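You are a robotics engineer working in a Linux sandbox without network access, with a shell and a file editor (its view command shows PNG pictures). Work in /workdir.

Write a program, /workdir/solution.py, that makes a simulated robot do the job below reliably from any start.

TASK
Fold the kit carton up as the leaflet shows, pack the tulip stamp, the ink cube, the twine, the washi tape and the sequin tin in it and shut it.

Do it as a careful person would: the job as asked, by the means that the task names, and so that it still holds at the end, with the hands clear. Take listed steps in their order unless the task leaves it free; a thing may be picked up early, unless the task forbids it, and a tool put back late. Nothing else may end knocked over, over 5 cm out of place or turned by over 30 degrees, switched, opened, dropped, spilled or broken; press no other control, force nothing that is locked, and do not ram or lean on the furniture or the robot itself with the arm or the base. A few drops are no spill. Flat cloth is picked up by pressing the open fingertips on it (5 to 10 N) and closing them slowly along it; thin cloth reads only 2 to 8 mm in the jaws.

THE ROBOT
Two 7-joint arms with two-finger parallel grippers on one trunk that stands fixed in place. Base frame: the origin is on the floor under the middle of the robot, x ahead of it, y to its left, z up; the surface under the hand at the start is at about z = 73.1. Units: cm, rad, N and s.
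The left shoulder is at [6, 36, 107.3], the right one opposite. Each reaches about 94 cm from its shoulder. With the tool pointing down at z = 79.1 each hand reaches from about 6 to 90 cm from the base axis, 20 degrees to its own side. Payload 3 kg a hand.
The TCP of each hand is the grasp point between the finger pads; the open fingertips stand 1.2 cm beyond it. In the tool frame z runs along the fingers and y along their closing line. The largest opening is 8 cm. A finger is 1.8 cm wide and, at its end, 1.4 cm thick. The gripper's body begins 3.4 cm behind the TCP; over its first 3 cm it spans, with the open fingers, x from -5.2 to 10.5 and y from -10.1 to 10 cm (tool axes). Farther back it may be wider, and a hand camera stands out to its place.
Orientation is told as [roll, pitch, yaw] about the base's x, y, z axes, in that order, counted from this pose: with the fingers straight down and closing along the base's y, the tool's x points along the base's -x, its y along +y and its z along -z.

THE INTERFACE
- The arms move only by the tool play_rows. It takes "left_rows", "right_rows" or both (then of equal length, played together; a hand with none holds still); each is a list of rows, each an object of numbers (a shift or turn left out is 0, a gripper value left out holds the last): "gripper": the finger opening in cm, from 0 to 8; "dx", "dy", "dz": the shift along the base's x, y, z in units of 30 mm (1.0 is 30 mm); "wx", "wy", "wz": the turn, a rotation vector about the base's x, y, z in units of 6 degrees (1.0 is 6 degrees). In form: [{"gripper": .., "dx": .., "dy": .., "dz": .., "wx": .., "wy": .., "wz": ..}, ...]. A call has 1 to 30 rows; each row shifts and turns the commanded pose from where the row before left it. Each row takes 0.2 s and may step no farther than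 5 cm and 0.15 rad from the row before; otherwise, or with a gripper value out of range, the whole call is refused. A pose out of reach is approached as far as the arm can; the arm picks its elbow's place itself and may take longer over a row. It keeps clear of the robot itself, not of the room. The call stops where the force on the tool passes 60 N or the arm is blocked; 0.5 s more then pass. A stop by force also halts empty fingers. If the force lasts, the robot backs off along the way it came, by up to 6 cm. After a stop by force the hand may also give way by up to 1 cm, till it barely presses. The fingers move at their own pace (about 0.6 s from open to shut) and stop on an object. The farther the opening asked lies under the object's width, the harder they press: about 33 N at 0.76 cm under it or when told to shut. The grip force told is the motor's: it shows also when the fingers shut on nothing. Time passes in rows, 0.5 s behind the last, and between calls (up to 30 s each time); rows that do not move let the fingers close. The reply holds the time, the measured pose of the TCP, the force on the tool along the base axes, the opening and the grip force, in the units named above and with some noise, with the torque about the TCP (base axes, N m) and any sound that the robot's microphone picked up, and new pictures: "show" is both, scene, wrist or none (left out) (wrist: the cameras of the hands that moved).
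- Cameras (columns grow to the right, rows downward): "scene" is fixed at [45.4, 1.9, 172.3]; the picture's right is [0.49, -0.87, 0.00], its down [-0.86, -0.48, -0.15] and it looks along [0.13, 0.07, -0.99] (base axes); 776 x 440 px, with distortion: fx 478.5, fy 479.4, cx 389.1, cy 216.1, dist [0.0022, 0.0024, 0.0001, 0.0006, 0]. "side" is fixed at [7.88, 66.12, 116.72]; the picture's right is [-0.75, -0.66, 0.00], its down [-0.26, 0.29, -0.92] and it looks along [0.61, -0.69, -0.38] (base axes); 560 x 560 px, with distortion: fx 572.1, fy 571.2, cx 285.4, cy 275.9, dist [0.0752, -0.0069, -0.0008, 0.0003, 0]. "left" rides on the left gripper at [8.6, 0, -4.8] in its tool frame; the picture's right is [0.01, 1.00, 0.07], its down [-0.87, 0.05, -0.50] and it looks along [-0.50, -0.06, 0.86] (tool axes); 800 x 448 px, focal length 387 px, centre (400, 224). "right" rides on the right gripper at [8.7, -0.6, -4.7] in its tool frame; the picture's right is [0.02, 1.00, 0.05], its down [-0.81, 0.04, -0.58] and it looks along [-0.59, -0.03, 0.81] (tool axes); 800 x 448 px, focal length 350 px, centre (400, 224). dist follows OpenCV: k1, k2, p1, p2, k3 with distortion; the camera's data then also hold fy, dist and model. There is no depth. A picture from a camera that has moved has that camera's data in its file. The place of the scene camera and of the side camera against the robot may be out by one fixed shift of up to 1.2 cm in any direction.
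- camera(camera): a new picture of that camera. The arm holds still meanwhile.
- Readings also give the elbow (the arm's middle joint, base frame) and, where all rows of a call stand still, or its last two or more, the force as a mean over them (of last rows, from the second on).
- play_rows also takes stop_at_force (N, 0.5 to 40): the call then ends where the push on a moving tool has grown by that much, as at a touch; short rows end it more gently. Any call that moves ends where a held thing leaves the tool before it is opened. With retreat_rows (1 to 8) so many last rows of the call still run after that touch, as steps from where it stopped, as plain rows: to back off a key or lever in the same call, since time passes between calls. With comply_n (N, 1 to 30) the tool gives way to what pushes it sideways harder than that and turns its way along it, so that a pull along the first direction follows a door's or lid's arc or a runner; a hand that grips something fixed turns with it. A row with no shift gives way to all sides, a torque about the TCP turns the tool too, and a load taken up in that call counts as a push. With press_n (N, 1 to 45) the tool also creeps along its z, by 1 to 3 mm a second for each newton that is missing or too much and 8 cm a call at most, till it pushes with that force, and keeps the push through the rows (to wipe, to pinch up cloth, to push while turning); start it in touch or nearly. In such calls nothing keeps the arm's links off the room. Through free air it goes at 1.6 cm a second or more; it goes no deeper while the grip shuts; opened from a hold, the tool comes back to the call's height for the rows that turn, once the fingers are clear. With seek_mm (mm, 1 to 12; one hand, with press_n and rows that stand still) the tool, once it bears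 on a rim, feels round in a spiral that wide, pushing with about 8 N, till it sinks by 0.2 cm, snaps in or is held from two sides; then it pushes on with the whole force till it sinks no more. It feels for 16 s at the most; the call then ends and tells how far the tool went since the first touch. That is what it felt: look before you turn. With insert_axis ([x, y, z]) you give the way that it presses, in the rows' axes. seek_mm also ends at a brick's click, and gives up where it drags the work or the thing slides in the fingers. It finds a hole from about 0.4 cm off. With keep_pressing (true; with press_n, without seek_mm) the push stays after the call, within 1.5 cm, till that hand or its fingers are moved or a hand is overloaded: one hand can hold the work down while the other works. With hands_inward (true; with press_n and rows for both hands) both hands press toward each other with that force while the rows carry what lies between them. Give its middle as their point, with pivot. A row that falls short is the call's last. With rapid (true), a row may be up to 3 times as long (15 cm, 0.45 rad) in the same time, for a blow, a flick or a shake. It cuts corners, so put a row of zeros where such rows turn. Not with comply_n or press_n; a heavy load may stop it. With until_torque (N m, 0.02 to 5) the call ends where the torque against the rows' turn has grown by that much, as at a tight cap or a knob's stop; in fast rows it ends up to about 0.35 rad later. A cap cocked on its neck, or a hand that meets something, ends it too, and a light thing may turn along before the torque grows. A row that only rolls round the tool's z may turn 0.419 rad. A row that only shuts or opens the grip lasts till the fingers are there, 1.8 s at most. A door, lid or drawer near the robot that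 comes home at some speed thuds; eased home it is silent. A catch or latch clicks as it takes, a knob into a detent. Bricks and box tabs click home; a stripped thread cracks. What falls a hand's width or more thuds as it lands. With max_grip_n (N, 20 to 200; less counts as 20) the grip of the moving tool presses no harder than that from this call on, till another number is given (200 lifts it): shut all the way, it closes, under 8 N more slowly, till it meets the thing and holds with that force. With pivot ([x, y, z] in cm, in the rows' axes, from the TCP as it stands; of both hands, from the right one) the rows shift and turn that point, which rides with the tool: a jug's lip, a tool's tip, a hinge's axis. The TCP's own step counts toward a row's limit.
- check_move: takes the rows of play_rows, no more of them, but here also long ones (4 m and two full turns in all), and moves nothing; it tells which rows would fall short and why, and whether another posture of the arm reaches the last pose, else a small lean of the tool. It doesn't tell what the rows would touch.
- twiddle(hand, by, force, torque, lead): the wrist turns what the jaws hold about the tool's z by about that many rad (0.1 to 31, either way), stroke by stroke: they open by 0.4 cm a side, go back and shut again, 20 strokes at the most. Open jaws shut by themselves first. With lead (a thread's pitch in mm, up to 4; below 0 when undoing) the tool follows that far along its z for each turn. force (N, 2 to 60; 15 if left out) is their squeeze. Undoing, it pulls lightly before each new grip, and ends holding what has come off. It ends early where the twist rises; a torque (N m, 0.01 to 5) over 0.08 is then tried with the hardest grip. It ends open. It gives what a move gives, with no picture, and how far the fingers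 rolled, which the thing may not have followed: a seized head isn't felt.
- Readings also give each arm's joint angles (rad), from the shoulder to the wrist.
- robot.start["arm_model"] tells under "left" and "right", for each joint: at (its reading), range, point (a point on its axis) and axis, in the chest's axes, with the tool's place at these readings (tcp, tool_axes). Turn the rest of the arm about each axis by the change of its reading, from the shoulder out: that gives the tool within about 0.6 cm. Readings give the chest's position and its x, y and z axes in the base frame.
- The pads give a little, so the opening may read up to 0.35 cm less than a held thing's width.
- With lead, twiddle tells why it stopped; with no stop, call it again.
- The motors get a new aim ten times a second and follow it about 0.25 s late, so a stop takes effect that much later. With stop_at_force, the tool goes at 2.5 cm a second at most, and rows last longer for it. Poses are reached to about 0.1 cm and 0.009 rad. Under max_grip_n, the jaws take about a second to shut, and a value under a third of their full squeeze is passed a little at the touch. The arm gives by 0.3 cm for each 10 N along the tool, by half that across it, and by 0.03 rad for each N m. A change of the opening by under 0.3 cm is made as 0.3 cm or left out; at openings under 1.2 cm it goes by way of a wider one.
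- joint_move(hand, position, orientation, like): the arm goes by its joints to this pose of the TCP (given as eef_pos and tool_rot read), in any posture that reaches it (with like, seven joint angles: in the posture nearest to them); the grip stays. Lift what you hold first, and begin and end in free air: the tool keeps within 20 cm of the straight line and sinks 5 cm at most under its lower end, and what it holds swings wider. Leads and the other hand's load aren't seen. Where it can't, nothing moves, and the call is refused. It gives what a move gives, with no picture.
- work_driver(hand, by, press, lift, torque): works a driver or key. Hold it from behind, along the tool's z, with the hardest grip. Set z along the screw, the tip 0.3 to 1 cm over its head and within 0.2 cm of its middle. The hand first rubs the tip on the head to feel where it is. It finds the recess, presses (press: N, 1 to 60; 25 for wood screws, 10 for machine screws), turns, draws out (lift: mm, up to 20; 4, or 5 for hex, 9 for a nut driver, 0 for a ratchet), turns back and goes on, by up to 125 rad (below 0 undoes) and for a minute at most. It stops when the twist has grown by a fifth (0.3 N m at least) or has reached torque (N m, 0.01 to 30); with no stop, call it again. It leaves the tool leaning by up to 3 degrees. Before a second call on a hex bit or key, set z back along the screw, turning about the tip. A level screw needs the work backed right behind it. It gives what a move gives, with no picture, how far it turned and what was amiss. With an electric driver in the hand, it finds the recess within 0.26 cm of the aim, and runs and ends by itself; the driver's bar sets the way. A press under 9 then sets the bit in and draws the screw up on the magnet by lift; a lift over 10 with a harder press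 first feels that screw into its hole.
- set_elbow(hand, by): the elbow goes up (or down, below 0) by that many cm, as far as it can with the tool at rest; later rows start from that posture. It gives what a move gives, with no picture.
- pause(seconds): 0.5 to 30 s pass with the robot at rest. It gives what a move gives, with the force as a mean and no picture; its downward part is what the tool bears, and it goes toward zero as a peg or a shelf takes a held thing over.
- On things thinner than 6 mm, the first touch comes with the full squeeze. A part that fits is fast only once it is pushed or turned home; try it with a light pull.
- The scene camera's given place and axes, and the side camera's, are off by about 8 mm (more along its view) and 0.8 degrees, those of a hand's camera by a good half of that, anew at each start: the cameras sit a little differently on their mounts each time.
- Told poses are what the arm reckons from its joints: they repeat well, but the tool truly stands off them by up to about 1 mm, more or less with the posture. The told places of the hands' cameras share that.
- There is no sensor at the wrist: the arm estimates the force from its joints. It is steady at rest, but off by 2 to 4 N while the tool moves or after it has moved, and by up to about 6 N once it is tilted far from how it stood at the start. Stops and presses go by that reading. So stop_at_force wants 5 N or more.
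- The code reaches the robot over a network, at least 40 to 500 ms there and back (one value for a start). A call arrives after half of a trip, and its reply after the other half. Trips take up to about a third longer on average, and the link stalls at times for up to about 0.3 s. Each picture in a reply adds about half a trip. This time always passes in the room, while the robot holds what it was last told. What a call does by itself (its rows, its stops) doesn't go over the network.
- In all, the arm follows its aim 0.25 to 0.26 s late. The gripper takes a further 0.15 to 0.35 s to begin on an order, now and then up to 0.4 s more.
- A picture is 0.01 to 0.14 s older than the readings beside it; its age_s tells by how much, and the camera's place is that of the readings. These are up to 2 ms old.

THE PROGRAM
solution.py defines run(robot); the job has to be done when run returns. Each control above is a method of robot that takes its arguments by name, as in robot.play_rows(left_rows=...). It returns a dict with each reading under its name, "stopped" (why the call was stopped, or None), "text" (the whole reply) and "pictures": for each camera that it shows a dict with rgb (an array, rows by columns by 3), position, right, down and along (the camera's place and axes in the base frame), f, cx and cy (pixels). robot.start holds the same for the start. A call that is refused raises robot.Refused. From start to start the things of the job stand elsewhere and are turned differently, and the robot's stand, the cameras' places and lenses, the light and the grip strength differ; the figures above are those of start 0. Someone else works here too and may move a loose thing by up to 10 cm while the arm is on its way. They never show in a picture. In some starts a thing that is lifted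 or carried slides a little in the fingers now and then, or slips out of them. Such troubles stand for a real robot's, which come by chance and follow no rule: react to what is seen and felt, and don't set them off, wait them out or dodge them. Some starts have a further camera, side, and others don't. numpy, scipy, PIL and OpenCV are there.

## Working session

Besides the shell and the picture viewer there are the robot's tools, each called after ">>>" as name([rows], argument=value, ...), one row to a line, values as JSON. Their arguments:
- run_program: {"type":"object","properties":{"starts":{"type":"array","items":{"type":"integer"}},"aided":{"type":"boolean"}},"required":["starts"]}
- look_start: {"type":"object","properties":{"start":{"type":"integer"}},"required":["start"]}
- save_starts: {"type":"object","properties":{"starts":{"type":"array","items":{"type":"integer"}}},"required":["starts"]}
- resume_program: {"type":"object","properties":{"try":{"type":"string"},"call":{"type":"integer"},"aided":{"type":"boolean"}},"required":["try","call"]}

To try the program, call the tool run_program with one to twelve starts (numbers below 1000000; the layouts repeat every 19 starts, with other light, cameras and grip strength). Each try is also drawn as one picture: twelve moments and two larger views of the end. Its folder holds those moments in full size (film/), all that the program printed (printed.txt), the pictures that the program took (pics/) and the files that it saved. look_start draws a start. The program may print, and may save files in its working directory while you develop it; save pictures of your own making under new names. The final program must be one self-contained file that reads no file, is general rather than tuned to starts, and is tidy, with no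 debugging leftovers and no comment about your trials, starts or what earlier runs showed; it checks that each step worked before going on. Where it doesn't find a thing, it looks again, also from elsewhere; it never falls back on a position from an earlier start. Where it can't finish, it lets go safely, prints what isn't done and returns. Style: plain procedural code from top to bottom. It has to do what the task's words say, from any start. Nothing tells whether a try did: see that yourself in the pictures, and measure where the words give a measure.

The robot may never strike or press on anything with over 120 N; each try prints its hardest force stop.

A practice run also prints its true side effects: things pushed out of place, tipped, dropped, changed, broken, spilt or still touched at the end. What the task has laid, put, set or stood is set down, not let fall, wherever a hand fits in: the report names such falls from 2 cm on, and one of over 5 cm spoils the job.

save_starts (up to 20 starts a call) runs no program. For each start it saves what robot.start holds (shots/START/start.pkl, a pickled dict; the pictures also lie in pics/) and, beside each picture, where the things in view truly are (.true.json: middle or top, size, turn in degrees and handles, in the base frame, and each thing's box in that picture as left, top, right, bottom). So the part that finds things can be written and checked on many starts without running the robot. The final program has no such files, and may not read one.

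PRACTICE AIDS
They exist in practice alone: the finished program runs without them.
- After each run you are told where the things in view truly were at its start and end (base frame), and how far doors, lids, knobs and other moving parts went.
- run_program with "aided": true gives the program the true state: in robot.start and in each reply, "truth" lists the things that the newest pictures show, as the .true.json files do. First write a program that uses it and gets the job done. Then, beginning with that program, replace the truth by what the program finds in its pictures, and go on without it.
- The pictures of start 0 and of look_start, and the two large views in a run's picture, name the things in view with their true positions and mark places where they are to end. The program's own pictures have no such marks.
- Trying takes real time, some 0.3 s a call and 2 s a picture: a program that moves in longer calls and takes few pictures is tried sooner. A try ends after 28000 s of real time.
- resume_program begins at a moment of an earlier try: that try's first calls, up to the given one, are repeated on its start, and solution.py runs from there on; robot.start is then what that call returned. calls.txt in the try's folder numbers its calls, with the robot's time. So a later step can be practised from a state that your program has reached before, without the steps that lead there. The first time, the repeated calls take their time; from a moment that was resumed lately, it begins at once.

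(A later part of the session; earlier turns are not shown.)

```bash
cd /workdir && sed -n 1,500p solution.py
```

```text
"""Fold the kit carton, pack the five craft things in it and shut it.

Lengths are in cm and angles in degrees. Unless said otherwise, places are in the carton's frame:
the origin is on the table under the middle of the carton's floor, y points to the lid and z up.
"""
import re
from types import SimpleNamespace

import cv2
import numpy as np
from scipy.spatial import cKDTree
from scipy.spatial.transform import Rotation

X, Y, Z = np.eye(3)
HANDS = {'left': 1, 'right': -1}    # and the side of the robot that each is on
ENDS = {-1: 'near', 1: 'far'}       # the carton's sides along its x, as the robot sees them
DOWN = np.diag([-1., 1., -1.])      # the tool's axes with the fingers straight down
TIP = 1.18                          # from the TCP to the end of the fingers
CARD = .3                           # thickness of the card
WALL, LID, FLAP = 5.1, 16.28, 4.19  # lengths of the panels
FINE, COARSE = .15, .5              # pitches of the views from above
CARRY = 8.6                         # height of the TCP at which a thing clears the carton's walls
EMPTY = 1.2                         # jaws that shut farther than this hold none of the things
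THING_HEIGHT = 1.95
THINGS = {'washi tape': ((4.4,), 1), 'ink cube': ((3.55, 3.55), 90), 'tulip stamp': ((3.6, 4.4), 180),
          'twine': ((3.8,), 1), 'sequin tin': ((4.5,), 1)}      # usual size of the top, and its symmetry
SLOTS = {'ink cube': (.2, .35), 'tulip stamp': (-4.4, .35), 'twine': (4.6, .35),
         'washi tape': (0, -4.45), 'sequin tin': (0, 5.25)}     # a cross, clear of the lid's wings and flap

job = SimpleNamespace()             # the robot, its last reply and all that has been found out


class Trouble(Exception):
    """A step did not work."""


# ---------------------------------------------------------------- geometry

def vec(*numbers):
    return np.array(numbers, float)


def cos_sin(angle):
    return np.cos(np.radians(angle)), np.sin(np.radians(angle))


def rot(turn):
    """The matrix of a rotation vector."""
    return cv2.Rodrigues(np.radians(turn))[0]


def wrap(angle, period=360):
    return (angle + period / 2) % period - period / 2


def grid(low, high, pitch):
    """Points of a plane, rows along x and columns along y."""
    return np.stack(np.meshgrid(*map(np.arange, low, high, (pitch, pitch)), indexing='ij'), -1)


def disc(radius):
    return cv2.getStructuringElement(cv2.MORPH_ELLIPSE, (2 * round(radius) + 1,) * 2)


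def die_cut():
    """The flat blank: for each panel its parent, a point of its crease, the way it points and its outline."""
    def whole(half):
        return half + [(-x, y) for x, y in half[::-1]]
    panels = {
        'floor': (None, (0, 0), Y, whole([(8.17, -8.68), (8.17, 8.68)])),
        'front': ('floor', (0, -8.68), -Y, whole([(8.34, -8.68), (8.34, -13.78)])),
        'top': ('front', (0, -13.78), -Y, whole([(7.9, -13.78), (7.9, -14.44)])),
        'inner': ('top', (0, -14.44), -Y, whole([(7.9, -14.44), (7.6, -19.3)])),
        'back': ('floor', (0, 8.68), Y, whole([(8.17, 8.68), (8.17, 13.78)])),
        'lid': ('back', (0, 13.78), Y, whole([(7.75, 13.78), (7.75, 30.06)])),
        'flap': ('lid', (0, 30.06), Y, whole([(7.1, 30.06), (5.95, 34.25)]))}
    side = [(8.17, -8.32), (13.27, -8.32), (13.27, 8.32), (8.17, 8.32)]
    ear = [(8.49, 8.32), (13.1, 8.32), (13.1, 12.3), (12.1, 14.2), (8.49, 14.2)]
    wing = [(7.75, 14.25), (9.2, 14.9), (10.3, 16), (11.2, 17.4), (11.9, 19.2), (11.9, 27.7), (7.75, 29.3)]
    tab = [(2.85, -19.3), (2.85, -19.6), (6.15, -19.6), (6.15, -19.3)]
    for name, s in (('near', -1), ('far', 1)):
        panels[name + ' side'] = ('floor', (s * 8.17, 0), s * X, vec(*side) * (s, 1))
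        panels[name + ' front ear'] = (name + ' side', (0, -8.32), -Y, vec(*ear) * (s, -1))
        panels[name + ' back ear'] = (name + ' side', (0, 8.32), Y, vec(*ear) * (s, 1))
        panels[name + ' wing'] = ('lid', (s * 7.72, 0), s * X, vec(*wing) * (s, 1))
        panels[name + ' tab'] = ('inner', (0, -19.3), -Y, vec(*tab) * (s, 1))
    return panels


def rim(outline):
    """Points along an outline: on the card's lower face, on its upper face, and a little farther along."""
    corners = vec(*outline)
    here, ahead = [], []
    for a, b in zip(corners, np.roll(corners, -1, 0)):
        points = np.linspace(a, b, int(np.linalg.norm(b - a) / .5) + 2)[:-1]
        here.append(points)
        ahead.append(points + .1 * (b - a) / np.linalg.norm(b - a))
    return np.stack([np.insert(np.vstack(p), 2, z, 1) for p, z in ((here, 0), (here, CARD), (ahead, 0))])


PLAN = grid((10, -75), (110, 75), COARSE)      # the cells of all maps, in the base frame
PANELS = die_cut()
RIMS = {name: rim(panel[3]) for name, panel in PANELS.items()}
CUTS = np.cumsum([points.shape[1] for points in RIMS.values()])[:-1]


def frame(state=None):
    """Origin and axes of the carton's frame in the base frame."""
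    state = state or job.state
    return vec(state['x'], state['y'], state['z']), rot(state['yaw'] * Z)


def carton_rims(state):
    """The rims of all panels in the base frame, folded to the angles in state."""
    placed = {None: frame(state)}
    for name, (parent, crease, way, _) in PANELS.items():
        origin, axes = placed[parent]
        if state[name]:
            crease, fold = vec(*crease, CARD / 2), rot(state[name] * vec(way[1], -way[0], 0))
            origin, axes = origin + axes @ (crease - fold @ crease), axes @ fold
        placed[name] = origin, axes
    return np.concatenate([placed[name][0] + RIMS[name] @ placed[name][1].T for name in PANELS], 1)


def fill_panels(shape, pixels):
    mask = np.zeros(shape[:2], np.uint8)
    for panel in np.split(pixels[:2], CUTS, 1):
        hull = cv2.convexHull(np.round(np.clip(panel, -9999, 9999) * 8).astype(np.int32).reshape(-1, 2))
        cv2.fillConvexPoly(mask, hull, 1, shift=3)
    return mask


def cells(points):
    """Column and row on the maps of points of the base frame."""
    return (points[..., :2] - PLAN[0, 0])[..., ::-1] / COARSE


def footprint(state):
    return fill_panels(PLAN.shape, cells(carton_rims(state)))


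# ---------------------------------------------------------------- seeing the carton

def camera_pose(picture, state):
    """Place and axes of a picture's camera, with the error of its mount taken out."""
    error = vec(*[state[picture['name'], i] for i in range(6)])
    axes = np.column_stack([picture['right'], picture['down'], picture['along']])
    return picture['position'] + axes @ error[:3], axes @ rot(error[3:])


def project(picture, points, state=None):
    """Pixels of points of the base frame."""
    place, axes = camera_pose(picture, state or job.state)
    seen = (points - place) @ axes
    flat = seen[..., :2] / np.maximum(seen[..., 2:], 1)
    if 'dist' in picture:
        k1, k2, p1, p2, k3 = picture['dist']
        r2 = np.minimum((flat ** 2).sum(-1, keepdims=True), 2)
        flat = flat * (1 + r2 * (k1 + r2 * (k2 + r2 * k3)) + 2 * flat @ vec([p2], [p1])) + r2 * vec(p2, p1)
    return flat * (picture['f'], picture.get('fy', picture['f'])) + (picture['cx'] - .5, picture['cy'] - .5)


def sample(image, pixels, outside=0):
    """An image's values at a list or a grid of pixels."""
    grid = np.clip(pixels, -9, 9999).astype(np.float32).reshape(-1, pixels.shape[-2], 2)
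    values = cv2.remap(image, grid, None, cv2.INTER_LINEAR, borderValue=(outside,) * 4)
    return values.reshape(pixels.shape[:-1] + image.shape[2:])


def from_above(picture, points, height):
    """The picture's colours at these points, so high over the table; 0 where it doesn't show them."""
    rgb = picture['rgb']
    if picture['name'] in HANDS:
        rgb = rgb[:int(.72 * len(rgb))]     # the fingers fill the rest
    pixels = project(picture, np.insert(points, 2, job.state['z'] + height, -1))
    shown = ((pixels > 1) & (pixels < vec(*rgb.shape[1::-1]) - 2)).all(-1, keepdims=True)
    return sample(rgb.astype(np.float32), pixels) * shown


def warmth(rgb):
    """High on the card, low on the table, and in between on the robot."""
    rgb = cv2.GaussianBlur(rgb.astype(np.float32), (0, 0), 1)
    return (rgb[..., 0] - rgb[..., 2]) / (rgb.sum(-1) + 30)


def silhouette(picture, state):
    return fill_panels(picture['rgb'].shape, project(picture, carton_rims(state), state))


def mark_card(picture):
    """Add to a picture where it shows card (1) or table (-1), and the edges between them with their normals."""
    tone = warmth(picture['rgb'])
    mask = silhouette(picture, job.state)
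    around = cv2.dilate(mask, np.ones((61, 61), np.uint8)) > mask
    card = np.percentile(tone[mask > 0] if mask.any() else tone, 60)
    table = np.percentile(tone[around] if around.any() else tone, 25)
    tone = (tone - table) / np.clip(card - table, .12, .35) - .5
    inside = (tone > 0).astype(np.uint8)
    rows, columns = np.nonzero(inside - cv2.erode(inside, None))
    slope = np.column_stack([g[rows, columns] for g in np.gradient(tone)[::-1]])
    steep = np.linalg.norm(slope, axis=1, keepdims=True) + 1e-6
    normals = -slope / steep
    pixels = np.column_stack([columns, rows]) + normals * tone[rows, columns, None] / steep
    sharp = np.flatnonzero(steep[:, 0] > .08)[:30000]
    pixels, normals = np.vstack([pixels[sharp], (0, 0)]), np.vstack([normals[sharp], (0, 0)])
    real = (sample(tone, pixels + 3 * normals) < -.2) & (sample(tone, pixels - 3 * normals) > .15)
    real[-1] = True
    picture['card'] = (tone > .2).astype(int) - (tone < -.3)
    picture['edges'] = cKDTree(np.hstack([pixels, 30 * normals])[real])


def agreement(pictures, state):
    """How many more pixels of card than of table the pictures show where state has the carton."""
    return sum((picture['card'] * silhouette(picture, state)).sum() for picture in pictures)


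def match(picture, state, reach):
    """Pair the outline that state predicts with the edges seen within reach (cm) of it."""
    rims = carton_rims(state)
    pixels = project(picture, rims, state)
    mask = fill_panels(picture['rgb'].shape, pixels)
    along = pixels[2] - pixels[0]
    normals = along[:, ::-1] * (1, -1) / (np.linalg.norm(along, axis=1, keepdims=True) + 1e-9)
    index = np.tile(np.arange(len(normals)), 2)
    normals = np.vstack([normals, -normals])
    face = (((pixels[1] - pixels[0])[index] * normals).sum(1) > 0).astype(int)
    at = pixels[face, index]
    bare = (sample(mask, at + 2.5 * normals, 1) == 0) & (sample(mask, at + 6 * normals, 1) == 0)
    face, index, at, normals = face[bare], index[bare], at[bare], normals[bare]
    size = np.linalg.norm(rims[0, index] - picture['position'], axis=1) / picture['f']
    gap, nearest = picture['edges'].query(np.hstack([at, 30 * normals]))
    found = picture['edges'].data[nearest]
    agree = (found[:, 2:] * normals).sum(1) > 25
    miss = np.linalg.norm(found[:, :2] - at, axis=1) / (reach / size + 1.5)
    across = ((found[:, :2] - at) * normals).sum(1) / (reach / size + 1)
    weight = agree * (miss < 2.5) * np.clip(1 - across ** 2, 0, 1)
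    return face, index, found[:, :2], normals, weight


def fit(pictures, state, spread, reaches=(2, 2, 1, 1, .5, .5, .25, .15, .15)):
    """Move the entries of state named in spread (their uncertainty) until the outline fits the pictures.

    Gives the new state, and how many cm of the outline were seen where they belong.
    """
    for picture in pictures:
        if 'edges' not in picture:
            mark_card(picture)

    def moved(shift):
        return {**state, **{key: state[key] + s * spread[key] for key, s in zip(spread, shift)}}

    def errors(shift):
        trial = moved(shift)
        rims = carton_rims(trial)
        return np.concatenate([4 * shift] + [
            weight * ((project(picture, rims[face, index], trial) - found) * normals).sum(1)
            for picture, (face, index, found, normals, weight) in zip(pictures, pairs)])

    shift = np.zeros(len(spread))
    for reach in reaches:
        pairs = [match(picture, moved(shift), reach) for picture in pictures]
        now = errors(shift)
        slopes = np.column_stack([(errors(shift + step) - now) / .01 for step in .01 * np.eye(len(shift))])
        shift -= np.linalg.lstsq(slopes, now, rcond=None)[0]
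    seen = np.zeros(len(carton_rims(state)[0]))
    for _, index, _, _, weight in pairs:
        np.maximum.at(seen, index, weight)
    return moved(shift), seen.sum() / 2


def search(picture, yaws, radius=999):
    """The carton's likeliest pose in a picture, within a radius of where it was."""
    beyond = np.linalg.norm(PLAN - frame()[0][:2], axis=-1) > radius
    card = np.clip(warmth(from_above(picture, PLAN, 0)) / .1, -1, 1)
    row, column = np.array(card.shape) // 2
    best = -np.inf, None
    for yaw in yaws:
        shape = footprint({**job.state, 'x': PLAN[row, column, 0], 'y': PLAN[row, column, 1], 'yaw': yaw})
        score = cv2.filter2D(card, -1, 3. * shape - 2 * cv2.dilate(shape, disc(6)), borderType=cv2.BORDER_CONSTANT)
        score[beyond] = -np.inf
        if score.max() > best[0]:
            x, y = PLAN.reshape(-1, 2)[score.argmax()]
            best = score.max(), {**job.state, 'x': x, 'y': y, 'yaw': yaw}
    return best[1]


# ---------------------------------------------------------------- seeing the table and the things

def bare_table(picture, around):
    """The cells where a picture shows the smooth surface that most of the cells in around belong to."""
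    colours = from_above(picture, PLAN, 0)
    shown = colours[..., 1] > 0
    around = around & shown
    if around.sum() < 600:
        return around & False
    tones = cv2.medianBlur(np.log(colours + 15).astype(np.float32), 3)
    tint = np.dstack([np.diff(tones), tones[..., 1]])
    bluer = around & (tint[..., 1] >= np.median(tint[around, 1]))
    off = abs(tint - np.median(tint[bluer], 0))
    smooth = cv2.morphologyEx(tones, cv2.MORPH_GRADIENT, disc(1)).max(-1) < .17
    _, patches = cv2.connectedComponents(cv2.erode(np.uint8(smooth & shown & (off < (.25, .2, 1)).all(-1)), disc(1)))
    sure = np.bincount(patches[around & (off < (.08, .06, .3)).all(-1) & (patches > 0)], minlength=patches.max() + 1)
    return cv2.dilate(np.uint8(sure[patches] > 60), disc(2)) > 0


def map_table(pictures):
    """Find the table's front left corner, the bare places on and beside it, and the room to anything large."""
    carton = cv2.dilate(footprint(job.state), disc(2)) > 0
    around = cv2.dilate(footprint(job.state), disc(12 / COARSE)) > carton
    around = max((bare_table(picture, around) & around for picture in pictures), key=np.sum)
    bare = np.any([bare_table(picture, around) for picture in pictures], 0)
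    if bare.sum() < 500:
        raise Trouble('the table was not seen')
    fits = []
    for yaw in np.arange(-25, 25, .5):
        inward = PLAN[bare] @ rot(yaw * Z)[:2, :2] * (1, -1)
        corner = np.percentile(inward, .2, axis=0)
        fits.append(((inward < corner + 1.5).sum(), yaw, tuple(corner)))
    _, yaw, corner = max(fits)
    axes = rot(yaw * Z)[:2, :2] * (1, -1)
    inward = PLAN @ axes - corner
    beside = (abs(inward - (15, -13)) < (13, 10)).all(-1) & ~carton
    bare |= np.any([bare_table(picture, beside) for picture in pictures], 0) & (inward[..., 1] < -1)
    for thing in job.things.values():
        bare |= np.linalg.norm(PLAN - thing.at, axis=-1) < 3.8
    job.bare = (bare | carton & (inward[..., 1] > 0)) & (inward[..., 0] > 0)
    covered = np.uint8(~bare & ~carton & (inward[..., 0] > 0))
    large = cv2.dilate(cv2.erode(covered, disc(3.5 / COARSE)), disc(5.5 / COARSE)) & covered
    job.room = (cv2.distanceTransform(1 - large, cv2.DIST_L2, 5) - cv2.distanceTransform(large, cv2.DIST_L2, 5)) * COARSE
    job.table = SimpleNamespace(corner=axes @ corner, axes=axes, yaw=yaw)


def edge_field(image, faint):
    """Strength and doubled direction of the edges in an image; steps well over faint all count alike."""
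    down, right = np.gradient(cv2.GaussianBlur(image, (0, 0), .7).reshape(*image.shape[:2], -1), axis=(0, 1))
    field = np.dstack([(right ** 2 - down ** 2).sum(-1), (2 * right * down).sum(-1)])
    return field / (np.linalg.norm(field, axis=-1, keepdims=True) + faint ** 2)


def top_face(size, yaw):
    """The edge field of a disc (one length) or of a rectangle (two lengths), summing to one."""
    points = grid((-3.3, -3.3), (3.4, 3.4), FINE) @ rot(yaw * Z)[:2, :2]
    beyond = np.linalg.norm(points, axis=-1) - size / 2 if len(size) == 1 else (abs(points) - size / 2).max(-1)
    field = edge_field(np.clip(.5 - beyond / FINE, 0, 1), 9)
    return (field / np.linalg.norm(field, axis=-1).sum()).astype(np.float32)


def expectation(name, points):
    """How far a thing's shape alone counts at these points: near where it last was, it may lie face down."""
    if name not in job.things:
        return 0
    away = {key: np.linalg.norm(points - thing.at, axis=-1) / thing.doubt for key, thing in job.things.items()}
    free = np.all([away[key] > 1 for key, thing in job.things.items() if key != name and thing.doubt < 3], 0)
    return (.88 - .3 * away[name] ** 2) * (away[name] < 1) * free


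def spot_things(picture, low, high):
    """The things that a picture shows between two corners: each by the outline of its top and by its colours."""
    points = grid(low, high, FINE)
    colours = from_above(picture, points, THING_HEIGHT)
    tones = np.log(colours + 15)
    red, green, blue = np.moveaxis(tones, -1, 0)
    field = edge_field(tones, .05)

    def mean(values, radius):
        patch = disc(radius / FINE)
        return cv2.filter2D(values.astype(np.float32), -1, patch / patch.sum())

    scarlet = (red - green > .55) & (red - blue > .5)
    leafy = (green - red > .08) & (green - blue > .25)
    purple = (np.minimum(red, blue) - green > .1) & (red + blue - 2 * green > .55) & (red - blue < .4)
    lettered = mean(np.linalg.norm(edge_field(tones, .1), axis=-1), 1.1)
    pale = np.clip((mean(green, 1.4) - cv2.erode(mean(green, .2), disc(2.7 / FINE))) / .3, 0, 1)
    cues = {'washi tape': mean(purple, 2.2) / .25,
            'ink cube': np.minimum(mean(scarlet, 2) / .08, mean(abs(red - blue) < .4, 1.4) / .4),
            'tulip stamp': np.minimum(mean(scarlet, 1.6) / .04, 4 * mean(red - blue > .3, 1.5) - 2),
            'twine': np.minimum(mean(leafy, 3) / .02 + .8, pale) * (lettered < .1),
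            'sequin tin': pale * (lettered >= .1) * (mean(scarlet, 2) < .02)}
    allowed = np.interp(sample(job.room, cells(points)), (-4, -3.5, 0), (0, .9, 1)) * (mean(colours[..., 1] == 0, 2) < .01)
    found = {}
    for name, (size, symmetry) in THINGS.items():
        likely = np.clip(cues[name], expectation(name, points), 1) * allowed
        for scale in (.9, .95, 1, 1.05, 1.1):
            for yaw in np.arange(0, symmetry, 7.5):
                face = top_face(vec(*size) * scale, yaw)
                score = likely * sum(cv2.filter2D(field[..., i], -1, face[..., i]) for i in (0, 1))
                best = np.unravel_index(score.argmax(), score.shape)
                if score[best] > (found[name].score if name in found else .45):
                    found[name] = SimpleNamespace(at=points[best], yaw=yaw, size=vec(*size) * scale,
                                                  score=score[best], doubt=2)
        if name in found and found[name].score > .7:
            allowed *= np.linalg.norm(points - found[name].at, axis=-1) > 2.5
    return found


# ---------------------------------------------------------------- moving and looking

def tool(yaw, pitch=0, roll=0):
    """Axes of a hand. Yaw turns the side opposite its camera away from x, and pitch leans the hand to that side."""
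    return rot(yaw * Z) @ rot(pitch * Y) @ rot(roll * X) @ DOWN


def heading(hand, axes):
    """The yaw of a hand, counted within the range of its wrist."""
    return wrap(np.degrees(np.arctan2(-axes[0, 1], axes[1, 1])) + 60 * HANDS[hand]) - 60 * HANDS[hand]


def wrist_twist(hand, at, yaw):
    """How far the wrist is turned outward when the hand has this yaw at this point of the base frame."""
    ahead, aside = at[:2] - job.shoulders[hand][:2]
    return HANDS[hand] * (yaw - np.degrees(np.arctan2(aside, ahead)))


def local(place, axes, opening):
    """A waypoint of the base frame in the carton's frame."""
    origin, turn = frame()
    return (place - origin) @ turn, turn.T @ axes, opening


def measured(hand):
    axes = Rotation.from_euler('xyz', job.reply[hand + '_tool_rot']).as_matrix() @ DOWN
    return vec(*job.reply[hand + '_eef_pos']), axes


def turn_between(old, new):
    return Rotation.from_matrix(new @ old.T).as_rotvec(degrees=True)


def note(reply):
    job.reply = reply
    job.clicks += ' '.join(re.findall('heard:.*', reply['text'])).count('click')


def dwell(seconds=9):
    """Keep still, so that a crease sets."""
    note(job.robot.pause(seconds=seconds))


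def move(ways, step=3, turn=7, hold=1, **options):
    """Lead each hand through its waypoints (place, axes, opening), both in step."""
    origin, axes = frame()
    paths = {hand: [job.aim[hand]] for hand in HANDS}
    for i in range(max(map(len, ways.values()))):
        legs = {}
        for hand, path in paths.items():
            goal = ways[hand][i] if i < len(ways.get(hand, ())) else local(*path[-1])
            legs[hand] = origin + axes @ goal[0] - path[-1][0], turn_between(path[-1][1], axes @ goal[1]), goal[2]
        count = 1 + int(max(max(np.linalg.norm(s) / step, np.linalg.norm(t) / turn) for s, t, _ in legs.values()))
        for hand, (shift, twist, opening) in legs.items():
            place, held, _ = paths[hand][-1]
            paths[hand] += [(place + f * shift, rot(f * twist) @ held, opening) for f in np.linspace(0, 1, count + 1)[1:]]
    paths = {hand: path[1:] + path[-1:] * hold for hand, path in paths.items()}
    hands, stops = list(ways), 0
    while paths['left']:
        rows = {}
        for hand in hands:
            path = [job.aim[hand]] + paths[hand][:30]
            rows[hand + '_rows'] = [dict(zip(('dx', 'dy', 'dz', 'wx', 'wy', 'wz', 'gripper'), map(float, (
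                *(b[0] - a[0]) / 3, *turn_between(a[1], b[1]) / 6, np.clip(b[2], 0, 8))))) for a, b in zip(path, path[1:])]
            job.aim[hand] = path[-1]
        note(job.robot.play_rows(**rows, **options))
        done, why = 30, job.reply['stopped']
        if why:
            job.aim = {hand: (*measured(hand), job.aim[hand][2]) for hand in HANDS}
            hands, stops, row = HANDS, stops + 1, re.search(r'row (\d+)', why)
            if 'stop_at_force' in options and 'left the tool' not in why:
                return
            if 'left the tool' not in why or job.held or stops > 5:
                raise Trouble(why)
            done = int(row[1]) - 1 if row else 0    # card that slides out of the jaws is no reason to stop
        paths = {hand: path[done:] for hand, path in paths.items()}
    if job.held and job.reply[job.held.origin[0] + '_finger_gap'] < EMPTY:
        raise Trouble(f'the {job.held.name} slipped out of the fingers')
    for hand in ways:
        if np.linalg.norm(measured(hand)[0] - job.aim[hand][0]) > 2.5:
            job.aim[hand] = (*measured(hand), job.aim[hand][2])
            raise Trouble(f'the {hand} arm fell short')


def go(hand, *way, **options):
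    move({hand: way}, **options)


def nudge(hand, shift=0, opening=None, **options):
    place, axes, last = local(*job.aim[hand])
    go(hand, (place + shift, axes, last if opening is None else opening), **options)


def overreach(hand, places, axes):
    """By how much the arm is too short for its TCP to be at these places of the base frame."""
    to_flange = places - 21 * axes[:, 2] - job.shoulders[hand]
    along = to_flange @ axes[:, 2]
    return np.hypot(along, np.sqrt((to_flange ** 2).sum(-1) - along ** 2) - 8.8) - 71.3


def in_reach(hand, place, axes):
    """A place of the base frame, drawn toward the shoulder as far as the arm needs."""
    outward = (place - job.shoulders[hand]) * (1, 1, 0)
    return place - 1.1 * max(0, overreach(hand, place, axes) - .2) * outward / np.linalg.norm(outward)
```

```bash
cd /workdir && sed -n 500,950p solution.py
```

```text
def lift(hand, height=13):
    """Ease a hand off what it touches and raise it to this height."""
    place, axes, opening = job.aim[hand]
    way = job.state['z'] + height - place[2]
    if way > 2:
        go(hand, *[local(in_reach(hand, place + rise * Z, axes), axes, opening) for rise in (.5, 1, 1.5, 2, way)])
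    if np.linalg.norm(measured(hand)[0] - job.aim[hand][0]) > .4:
        job.aim[hand] = (*measured(hand), opening)


def bulges(places, axes):
    """Where the body and the camera of a hand stick out, seen from above, with its TCP at each of these places."""
    points = vec([0, 0, 0], [-5.2, 0, -5], [-3, 10, -5], [3, 10, -5], [-3, -10, -5], [3, -10, -5], [10.5, 0, -6],
                 [0, 5, -5], [0, -5, -5], [5, 0, -12], [-5, 0, -12])
    return places[:, None, :2] + (points @ axes.T)[:, :2]


def room_for(places, axes):
    """How far a hand stays from anything large with its TCP at these places of the base frame."""
    return sample(job.room, cells(bulges(places, axes)), 99).min(1)


def travel(hand, place, axes, opening, height=22):
    """Go up, across and down to a pose of the base frame, over whatever stands in the way."""
    start, old, _ = job.aim[hand]
    yaws = heading(hand, old), heading(hand, axes)
    tilt = turn_between(rot((yaws[1] - yaws[0]) * Z) @ old, axes)
    way = [(start + f * (place - start), rot(f * tilt) @ rot(f * (yaws[1] - yaws[0]) * Z) @ old)
           for f in np.linspace(0, 1, 9)]
    if min(room_for(at[None], held)[0] for at, held in way) < 1.5:
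        height = max(height, 16)
    lift(hand, height)
    way = [(vec(*at[:2], max(at[2], job.state['z'] + height)), held) for at, held in way] + [(place, axes)]
    go(hand, *[local(in_reach(hand, at, held), held, opening) for at, held in way], step=4, hold=2)


def come(hand, place, axes, opening):
    """Travel to a pose of the carton's frame."""
    origin, turn = frame()
    travel(hand, origin + turn @ place, turn @ axes, opening)


def park(**swings):
    """Take hands out of the way and out of the scene camera's view, with their elbows swung so far out (rad)."""
    for hand, swing in (swings or dict.fromkeys(HANDS, 0)).items():
        place = vec(40, 52 * HANDS[hand], 106)
        posture = vec(-.19, -.54, -.23, 2.62, -.14, 1.05, -.32) + swing * vec(-.8, 0, .75, 0, .45, 0, -.35)
        if np.linalg.norm(job.aim[hand][0] - place) > 3:
            travel(hand, place, tool(0), 8)
        if abs(posture - job.reply[hand + '_joint angles'])[::2].max() > .12:
            note(job.robot.joint_move(hand=hand, position=place.tolist(), orientation=[0, 0, 0], like=posture.tolist()))
            job.aim[hand] = (*measured(hand), 8)


def snap(camera):
    return {**job.robot.camera(camera=camera)['pictures'][camera], 'name': camera}


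def view(hand, point, axes, distance):
    """A picture from a hand's camera, aimed at a point of the table (base frame)."""
    place, along = job.mounts[hand]
    travel(hand, vec(*point[:2], job.state['z']) - axes @ (place + distance * along), axes, 8)
    return snap(hand)


def look(hand, *panels):
    """Bring the carton's pose and angles up to date; these panels may stand at any angle. Gives the pictures."""
    pictures = [snap(hand), snap('scene')]
    loose = [name for name in PANELS if name in panels or job.state[name] and name not in job.locked]
    spread = {'x': 1, 'y': 1, 'yaw': 3, **dict.fromkeys(loose, 6)}
    state, seen = fit(pictures, job.state, spread)
    elsewhere = fit(pictures, search(pictures[1], job.state['yaw'] + np.arange(-40, 41, 8), 14), spread)
    if elsewhere[1] > 1.2 * seen + 5 and agreement(pictures, elsewhere[0]) > agreement(pictures, state):
        state, seen = elsewhere
    for name in panels:
        trials = [{**state, name: angle} for angle in range(-50 * ('ear' in name.split()), 101, 5)]
        scores = [agreement(pictures, trial) - 3 * abs(trial[name] - state[name]) for trial in trials]
        state, seen = max((state, seen), fit(pictures, trials[np.argmax(scores)], spread), key=lambda found: found[1])
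    if seen < 15:
        raise Trouble('the carton was not seen')
    job.state = state
    return pictures


# ---------------------------------------------------------------- finding everything

def middle(state):
    """The middle of the flat blank in the base frame."""
    origin, axes = frame(state)
    return origin + axes @ (7.3 * Y)


def find_things(pictures, names):
    """The best sighting of each of these things in the pictures."""
    sightings = [spot_things(picture, (30, -55), (98, 75)) for picture in pictures]
    things = {name: thing for name, thing in job.things.items() if name not in names}
    for _, name, i in sorted([(-found[name].score, name, i) for i, found in enumerate(sightings) for name in found]):
        apart = all(np.linalg.norm(sightings[i][name].at - other.at) > 2.5 for other in things.values())
        if name in names and name not in things and apart:
            things[name] = sightings[i][name]
    return things


def look_for(names):
    """Search the table for these things, from other places each time that one is missing."""
    pictures = []
    for ahead, aside in ((78, 16), (58, 12), (80, 30), (55, 50)):
        for hand, side in HANDS.items():
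            park()
            pictures.append(view(hand, (ahead, aside * side), tool(0, 10), 42))
        park()
        things = find_things(pictures + [snap('scene')], names)
        if all(name in things and things[name].score > .65 for name in names):
            break
    job.things.update(things)
    if len(things) < len(THINGS):
        raise Trouble('not found: ' + ', '.join(THINGS.keys() - things.keys()))


def keep_track():
    """Look at the carton from above, and search for the things that are no longer seen where they were."""
    park()
    pictures, lost = look('left')[::-1], []
    for name, thing in job.things.items():
        sightings = (spot_things(picture, thing.at - 5, thing.at + 5).get(name) for picture in pictures)
        if not any(found and np.linalg.norm(found.at - thing.at) < 1.5 for found in sightings):
            lost.append(name)
    if lost:
        look_for(lost)


def survey():
    """Find the blank, the errors of the cameras' mounts, the table, the things and the table's height."""
    pictures = [snap('scene')]
    pose = {'x': 2, 'y': 2, 'yaw': 4}
    job.state = search(pictures[0], range(0, 360, 4))
    reverse = search(pictures[0], job.state['yaw'] + np.arange(168, 193, 4))
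    job.state = max(fit(pictures, job.state, pose), fit(pictures, reverse, pose), key=lambda found: found[1])[0]
    for hand, side in HANDS.items():
        point = middle(job.state) + 8 * side * Y
        pictures += [view(hand, point - 6 * X, tool(0, 25), 42), view(hand, point + 8 * X, tool(0, 5), 40),
                     view(hand, point, tool(-70 * side, 10), 30), view(hand, point, tool(0, 10), 22)]
        park()
    mounts = {(camera, i): .8 if camera == 'scene' else .4 for camera in ('scene', *HANDS) for i in range(6)}
    reaches = (4, 3, 3, 2, 2, 1.5, 1, 1, .5, .5, .25, .15, .15)
    rough = fit(pictures[1:], job.state, {**pose, 'z': 1.5}, reaches[:8])[0]
    job.state, seen = fit(pictures, rough, {**pose, **mounts, 'z': 1.5}, reaches)
    if seen < 70:
        raise Trouble('the blank was not found')
    map_table(pictures)
    look_for(THINGS)
    map_table(pictures)
    origin, axes = frame()
    spot = max((origin + y * axes[:, 1] for y in (0, 5, 10)),
               key=lambda at: min([9] + [np.linalg.norm(at[:2] - thing.at) for thing in job.things.values()]))
    travel('left', spot + 14 * Z, tool(0), 0)
    place, axes, _ = local(spot, tool(0), 0)
    look('left')
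    go('left', (place + 14 * Z, axes, 0), (place + 3.2 * Z, axes, 0), hold=2)
    go('left', (place, axes, 0), step=.15, stop_at_force=8)
    height, touched = measured('left')[0][2] - TIP - CARD - .06, job.reply['stopped']
    lift('left')
    if not touched or abs(height - job.state['z']) > 1:
        raise Trouble('the table was not felt where it was seen')
    state = fit(pictures, {**rough, 'z': height}, {**pose, **mounts}, reaches)[0]
    job.state = {**state, **{key: job.state[key] for key in pose}}
    look('left')


# ---------------------------------------------------------------- handling the things

def grip_place(at, axes):
    """Where the TCP goes so that the fingertips hold a thing at this point, clear of the table."""
    return np.insert(at, 2, job.state['z'] + .8 + .15 * abs(axes[2, 0]), -1) - axes[:, 2] * (.6, .6, TIP)


def clearance(points, height):
    """How far each row of points stays from the carton's edges that stand higher than this."""
    rims = carton_rims(job.state)[0]
    return cKDTree(np.vstack([rims[rims[:, 2] > job.state['z'] + height, :2], (999, 999)])).query(points)[0].min(1)


def grip_faults(hand, thing, places, axes, width, spare=0):
    """A measure of how much reach and room a hand lacks to grip a thing at each of these places."""
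    others = vec(*[other.at for other in job.things.values() if other is not thing])
    fingers = places[:, None, :2] + np.outer((-1, -.7, .7, 1), (width / 2 + 2) * axes[:2, 1])
    gap = np.minimum(np.linalg.norm(fingers[:, :, None] - others, axis=-1).min((1, 2)) - 2, clearance(fingers, 2))
    room = np.minimum(room_for(places, axes), clearance(bulges(places, axes), 6) - 2) - 2 * spare
    return vec(5 * (overreach(hand, places, axes) + spare), -room, (2 - room) / 6, 1.8 - gap + spare / 2).clip(0).sum(0)


def plan_grip(name):
    """The easiest grip on a thing: hand, axes and width. The hand leans only to reach farther."""
    thing, grips = job.things[name], []
    for hand, side in HANDS.items():
        distance = np.linalg.norm(thing.at - job.shoulders[hand][:2])
        for turn in range(-420, 421, 15):
            twist = wrist_twist(hand, thing.at, thing.yaw + turn)
            skew = abs(wrap(turn, 90)) * (len(thing.size) - 1)
            if skew > 30 or not -195 < twist < 90:
                continue
            width = thing.size[0 if abs(wrap(turn, 180)) > 45 else -1]
            for pitch in (0, -10, -18, 20, 33):
                axes = tool(thing.yaw + turn, pitch)
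                faults = grip_faults(hand, thing, grip_place(thing.at[None], axes), axes, width)[0]
                cost = abs(twist) / 10 + distance / 2 + skew ** 3 / 225 + abs(pitch) + 20 * bool(pitch) - 12 * width
                grips.append((cost + 60 * faults, hand, axes, width))
    return min(grips, key=lambda grip: grip[0])[1:]


def leans(axes):
    return axes[2, 2] > -.999


def pick_up(name):
    """Look at a thing from close by and take it. Gives the hand and its axes."""
    park()
    for _ in range(5):
        hand, axes, width = plan_grip(name)
        at = job.things[name].at
        park(**{other: 0 for other in HANDS if other != hand})
        travel(hand, grip_place(at, axes) - 12 * axes[:, 2], axes, 8)
        found = spot_things(snap(hand), at - 14, at + 14)
        if name not in found or found[name].score < .55:
            look_for([name])
            continue
        job.things[name] = found[name]
        if np.linalg.norm(job.things[name].at - at) < 2.5 and plan_grip(name)[0] == hand:
            break
    else:
        raise Trouble(f'the {name} was not seen clearly')
    hand, axes, width = plan_grip(name)
    place = in_reach(hand, grip_place(job.things[name].at, axes), axes)
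    travel(hand, place + 4 * Z, axes, width + 2.4, 12)
    go(hand, local(place, axes, width + 2.4), step=.4, stop_at_force=12)
    if not job.reply['stopped']:
        nudge(hand, opening=0, hold=5, max_grip_n=25)
    if not EMPTY < job.reply[hand + '_finger_gap'] < width + 1.5:
        raise Trouble(f'the {name} was not gripped')
    job.held = SimpleNamespace(name=name, origin=(hand, place, axes))
    return hand, axes


def release(hand):
    """Let go of a thing, and feel just above it that it doesn't cling to a pad."""
    place, axes, _ = local(*job.aim[hand])
    opening = job.reply[hand + '_finger_gap'] + 1
    for _ in range(8):
        go(hand, (place + .1 * Z, axes, opening), hold=3)
        go(hand, (place + 1.8 * Z, axes, opening))
        nudge(hand, opening=0, hold=4)
        if job.reply[hand + '_finger_gap'] < EMPTY:
            break
        go(hand, (place + .8 * Z, axes, 0), step=.15, stop_at_force=7)
        if job.reply['stopped']:    # it rests, but stands on its side
            break
        go(hand, (place + .1 * Z, axes, 0), (place - .3 * Z, axes, opening), step=.3, hold=3)
        dwell()
    nudge(hand, opening=opening, hold=3, max_grip_n=200)


def set_down(hand, place, axes):
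    """Carry the held thing to this pose of the TCP (base frame) and let go if it rests there. Tells whether it did."""
    travel(hand, place + 6.2 * Z, axes, 0, CARRY)
    go(hand, local(place + .8 * Z, axes, 0), step=.5, hold=2, stop_at_force=12)
    if job.reply['stopped']:
        raise Trouble(f'the {job.held.name} did not get down to its place')
    go(hand, local(place - .9 * Z, axes, 0), step=.15, stop_at_force=7)
    rests = bool(job.reply['stopped'])
    if rests:
        job.things[job.held.name].at = (place + .6 * axes[:, 2])[:2]
        job.held = None
        release(hand)
    lift(hand, CARRY)
    return rests


def put_aside(hand, axes, taken):
    """Set the held thing down on the nearest bare spot that isn't taken and where it can be gripped upright."""
    thing = job.things[job.held.name]
    while job.held:
        points = PLAN[(cv2.erode(np.uint8(job.bare), disc(3.5 / COARSE), borderValue=0) > 0) & (job.room > 4) & ~taken]
        for other in job.things.values():
            points = points[(np.linalg.norm(points - other.at, axis=1) > 6) | (other is thing)]
        if not len(points):
            raise Trouble('there is no room on the table')
        spots = []
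        for yaw in np.arange(-180, 61, 30) * HANDS[hand]:
            turn = yaw - heading(hand, axes)
            turned = rot(turn * Z) @ axes
            places = grip_place(points[:30000], turned)
            faults = sum(grip_faults(hand, thing, places, held, thing.size[-1], 1) for held in (turned, tool(yaw)))
            costs = np.linalg.norm(places[:, :2] - thing.at, axis=1) + abs(yaw) / 20 + 60 * faults
            spots.append((costs.min(), places[costs.argmin()], turned, turn))
        _, place, axes, turn = min(spots, key=lambda spot: spot[0])
        thing.yaw = wrap(thing.yaw + turn)
        if not set_down(hand, place, axes):
            job.bare &= np.linalg.norm(PLAN - place[:2], axis=-1) > 15


def unpacked():
    """The things that have not been set in their slots, or have left them."""
    origin, axes = frame()
    return [name for name, slot in SLOTS.items()
            if name not in job.packed or np.linalg.norm((job.things[name].at - origin[:2]) @ axes[:2, :2] - slot) > 1.3]


def pack():
    """Set the things in their slots, carrying them round the raised lid."""
    for _ in range(12):
        keep_track()
        if not unpacked():
            break
        name = unpacked()[0]
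        hand, axes = pick_up(name)
        if leans(axes):
            put_aside(hand, axes, cv2.dilate(footprint(job.state), disc(13 / COARSE)) > 0)   # to take it upright
            continue
        origin, turn = frame()
        x, y, _ = local(*job.aim[hand])[0]
        if y > 0 and max(x, y) > 9:
            for via in (vec(20, y, CARRY), vec(20, 0, CARRY)):
                travel(hand, origin + turn @ via, turn @ tool(0), 0, CARRY)
        axes = tool(-90 * HANDS[hand] if abs(SLOTS[name][1]) > 2 else 0)
        if set_down(hand, grip_place((origin + turn @ vec(*SLOTS[name], 0))[:2], DOWN) + (CARD + .05) * Z, turn @ axes):
            job.packed.append(name)
    picture = view('right', frame()[0], frame()[1] @ tool(0, 30), 34)
    found = spot_things(picture, frame()[0][:2] - 10, frame()[0][:2] + 10)
    job.things.update(found)
    if len(found) < len(THINGS):
        look_for(THINGS.keys() - found.keys())
    if unpacked():
        raise Trouble('not in the carton: ' + ', '.join(unpacked()))


# ---------------------------------------------------------------- laying the blank out

def work_pose():
    """Where the blank is folded: across the robot along the table's front edge, the flap near its left end."""
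    x, y = np.maximum(job.table.corner + job.table.axes @ (13, 36.5), (52, -7))
    room = room_for(vec([x, y - 22, 0]), tool(0))[0]
    return {**job.state, 'x': x, 'y': y + np.clip(1 - room, 0, 1.2), 'yaw': job.table.yaw / 2}


def blank_path():
    """Poses that take the blank to its place. In a half turn the lid goes round by the front."""
    goal = work_pose()
    turn = wrap(goal['yaw'] - job.state['yaw'] + 90) - 90
    path = []
    for f in np.linspace(0, 1, 21):
        yaw = job.state['yaw'] + f * turn
        at = middle(job.state) + min(1, f * max(1, abs(turn) / 50)) * (middle(goal) - middle(job.state))
        x, y, _ = at - rot(yaw * Z) @ (7.3 * Y)
        path.append({**job.state, 'x': x, 'y': y, 'yaw': yaw})
    return path


def make_room():
    """Move the things that lie on the blank, in its way, where the hands will work, or beyond an upright grip."""
    for _ in range(12):
        keep_track()
        path = blank_path()
        origin, axes = frame(path[-1])
        taken = (abs((PLAN - origin[:2]) @ axes[:2, :2] - (0, 4)) < (20.5, 35)).all(-1)
        taken |= cv2.dilate(np.max([footprint(state) for state in path], 0), disc(4.5 / COARSE)) > 0
        names = [name for name in THINGS if sample(np.uint8(taken), cells(job.things[name].at[None]))[0]]
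        names = names or [name for name in THINGS if leans(plan_grip(name)[1])]
        if not names:
            return
        hand, axes = pick_up(max(names, key=lambda name: job.things[name].at[1]))
        put_aside(hand, axes, cv2.dilate(np.uint8(taken), disc(1.5 / COARSE)) > 0)
    raise Trouble('the things are still in the way')


def nest(hand, side, end, path):
    """How shut fingertips sit in a nook of the blank's outline, and for how many poses of the path they can follow.

    The nooks are beside the inner wall (end -1) and between ear and wing (end 1).
    """
    if end < 0:
        points, normals = vec((7.85, -15.5), (10, -14.2)), vec((1, 0), (0, -1))
        stances = [(yaw, 0) for yaw in range(0, 360, 15)] + [(270, -15), (90 - 90 * side, -15)]
    else:
        points, normals = vec((10.3, 16), (10, 14.2)), vec((.82, -.57), (0, 1))
        stances = [(yaw, 0) for yaw in range(0, 360, 90)]
    points, normals, nests = points * (side, 1), normals * (side, 1), []
    for yaw, pitch in stances:
        axes = tool(yaw, pitch)
        tips = vec(*[axes @ vec(i * .9, j * 1.4, TIP) for i in (1, -1) for j in (1, -1)])
        offsets = (points * normals).sum(1) - (tips[:, :2] @ normals.T).min(0) + .15
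        place = vec(*np.linalg.solve(normals, offsets), .16 - tips[:, 2].min())
        track = [(origin + turned @ place, turned @ axes) for origin, turned in map(frame, path)]
        room, short, turn, twist = vec(*[(room_for(at[None], held)[0], overreach(hand, at, held), heading(hand, held),
                                          wrist_twist(hand, at, heading(hand, held))) for at, held in track]).T
        fine = (room > .5) & (short < 0) & (abs(turn - turn[0]) < 270) & (abs(twist + 50) < 170)
        count = np.argmin(np.append(fine, False))
        cost = (abs(twist + 50) + 60 * (3 - room).clip(0))[:count + 1].max()
        cost += 40 * (bool(yaw % 90 or pitch) + (end > 0) * abs(axes[1, 1]))
        nests.append(SimpleNamespace(place=place, axes=axes, out=vec(*np.linalg.solve(normals, (.5, .5)), 0),
                                     count=count, cost=cost, aside=vec(*[at[1] for at, _ in track])))
    return min(nests, key=lambda found: (-found.count, found.cost))


def plan_stroke(path):
    """The two nests on opposite sides that take the blank farthest along the path, and the poses it gets through."""
    for pairs, least in ((((1, -1), (-1, 1)), 5), (((1, 1),), 12)):
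        strokes = []
        for side in (1, -1):
            for ends in pairs:
                nests = {'left': nest('left', side, ends[0], path), 'right': nest('right', -side, ends[1], path)}
                apart = nests['left'].aside - nests['right'].aside
                count = min(*[n.count for n in nests.values()], np.argmin(np.append(apart > least, False)))
                strokes.append((count, 3 * apart[:count + 1].min() - sum(n.cost for n in nests.values()), nests))
        count, _, nests = max(strokes, key=lambda stroke: stroke[:2])
        if count > 1:
            return nests, path[:count]
    raise Trouble('the hands cannot get at the blank')


def lay_out():
    """Slide the blank to its place, caged between the fingertips of both hands."""
    def at_nests(*offsets):
        return {hand: [(n.place + out * n.out + up * Z, n.axes, 0) for out, up in offsets] for hand, n in nests.items()}

    for _ in range(7):
        make_room()
        path = blank_path()
        if abs(path[-1]['yaw'] - path[0]['yaw']) < 4 and np.linalg.norm(frame(path[-1])[0] - frame()[0]) < 1.3:
            return
        nests, path = plan_stroke(path)
        park()
        for hand, n in nests.items():
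            come(hand, n.place + n.out + 14 * Z, n.axes, 0)
        look('left')
        if np.linalg.norm(frame()[0] - frame(path[0])[0]) < 1:
            move(at_nests((1, 1)))
            move(at_nests((1, 0), (0, 0)), step=.3)
            move({hand: [local(origin + axes @ n.place, axes @ n.axes, 0) for origin, axes in map(frame, path)]
                  for hand, n in nests.items()}, step=.8)
            job.state = path[-1]
            move(at_nests((1, 0), (1, 1), (1, 14)))
            look('left')
    raise Trouble('the blank would not slide to its place')


# ---------------------------------------------------------------- folding

def corner(axes, way):
    """From the TCP to the lowest edge of the shut fingertips, on their side that faces against way."""
```

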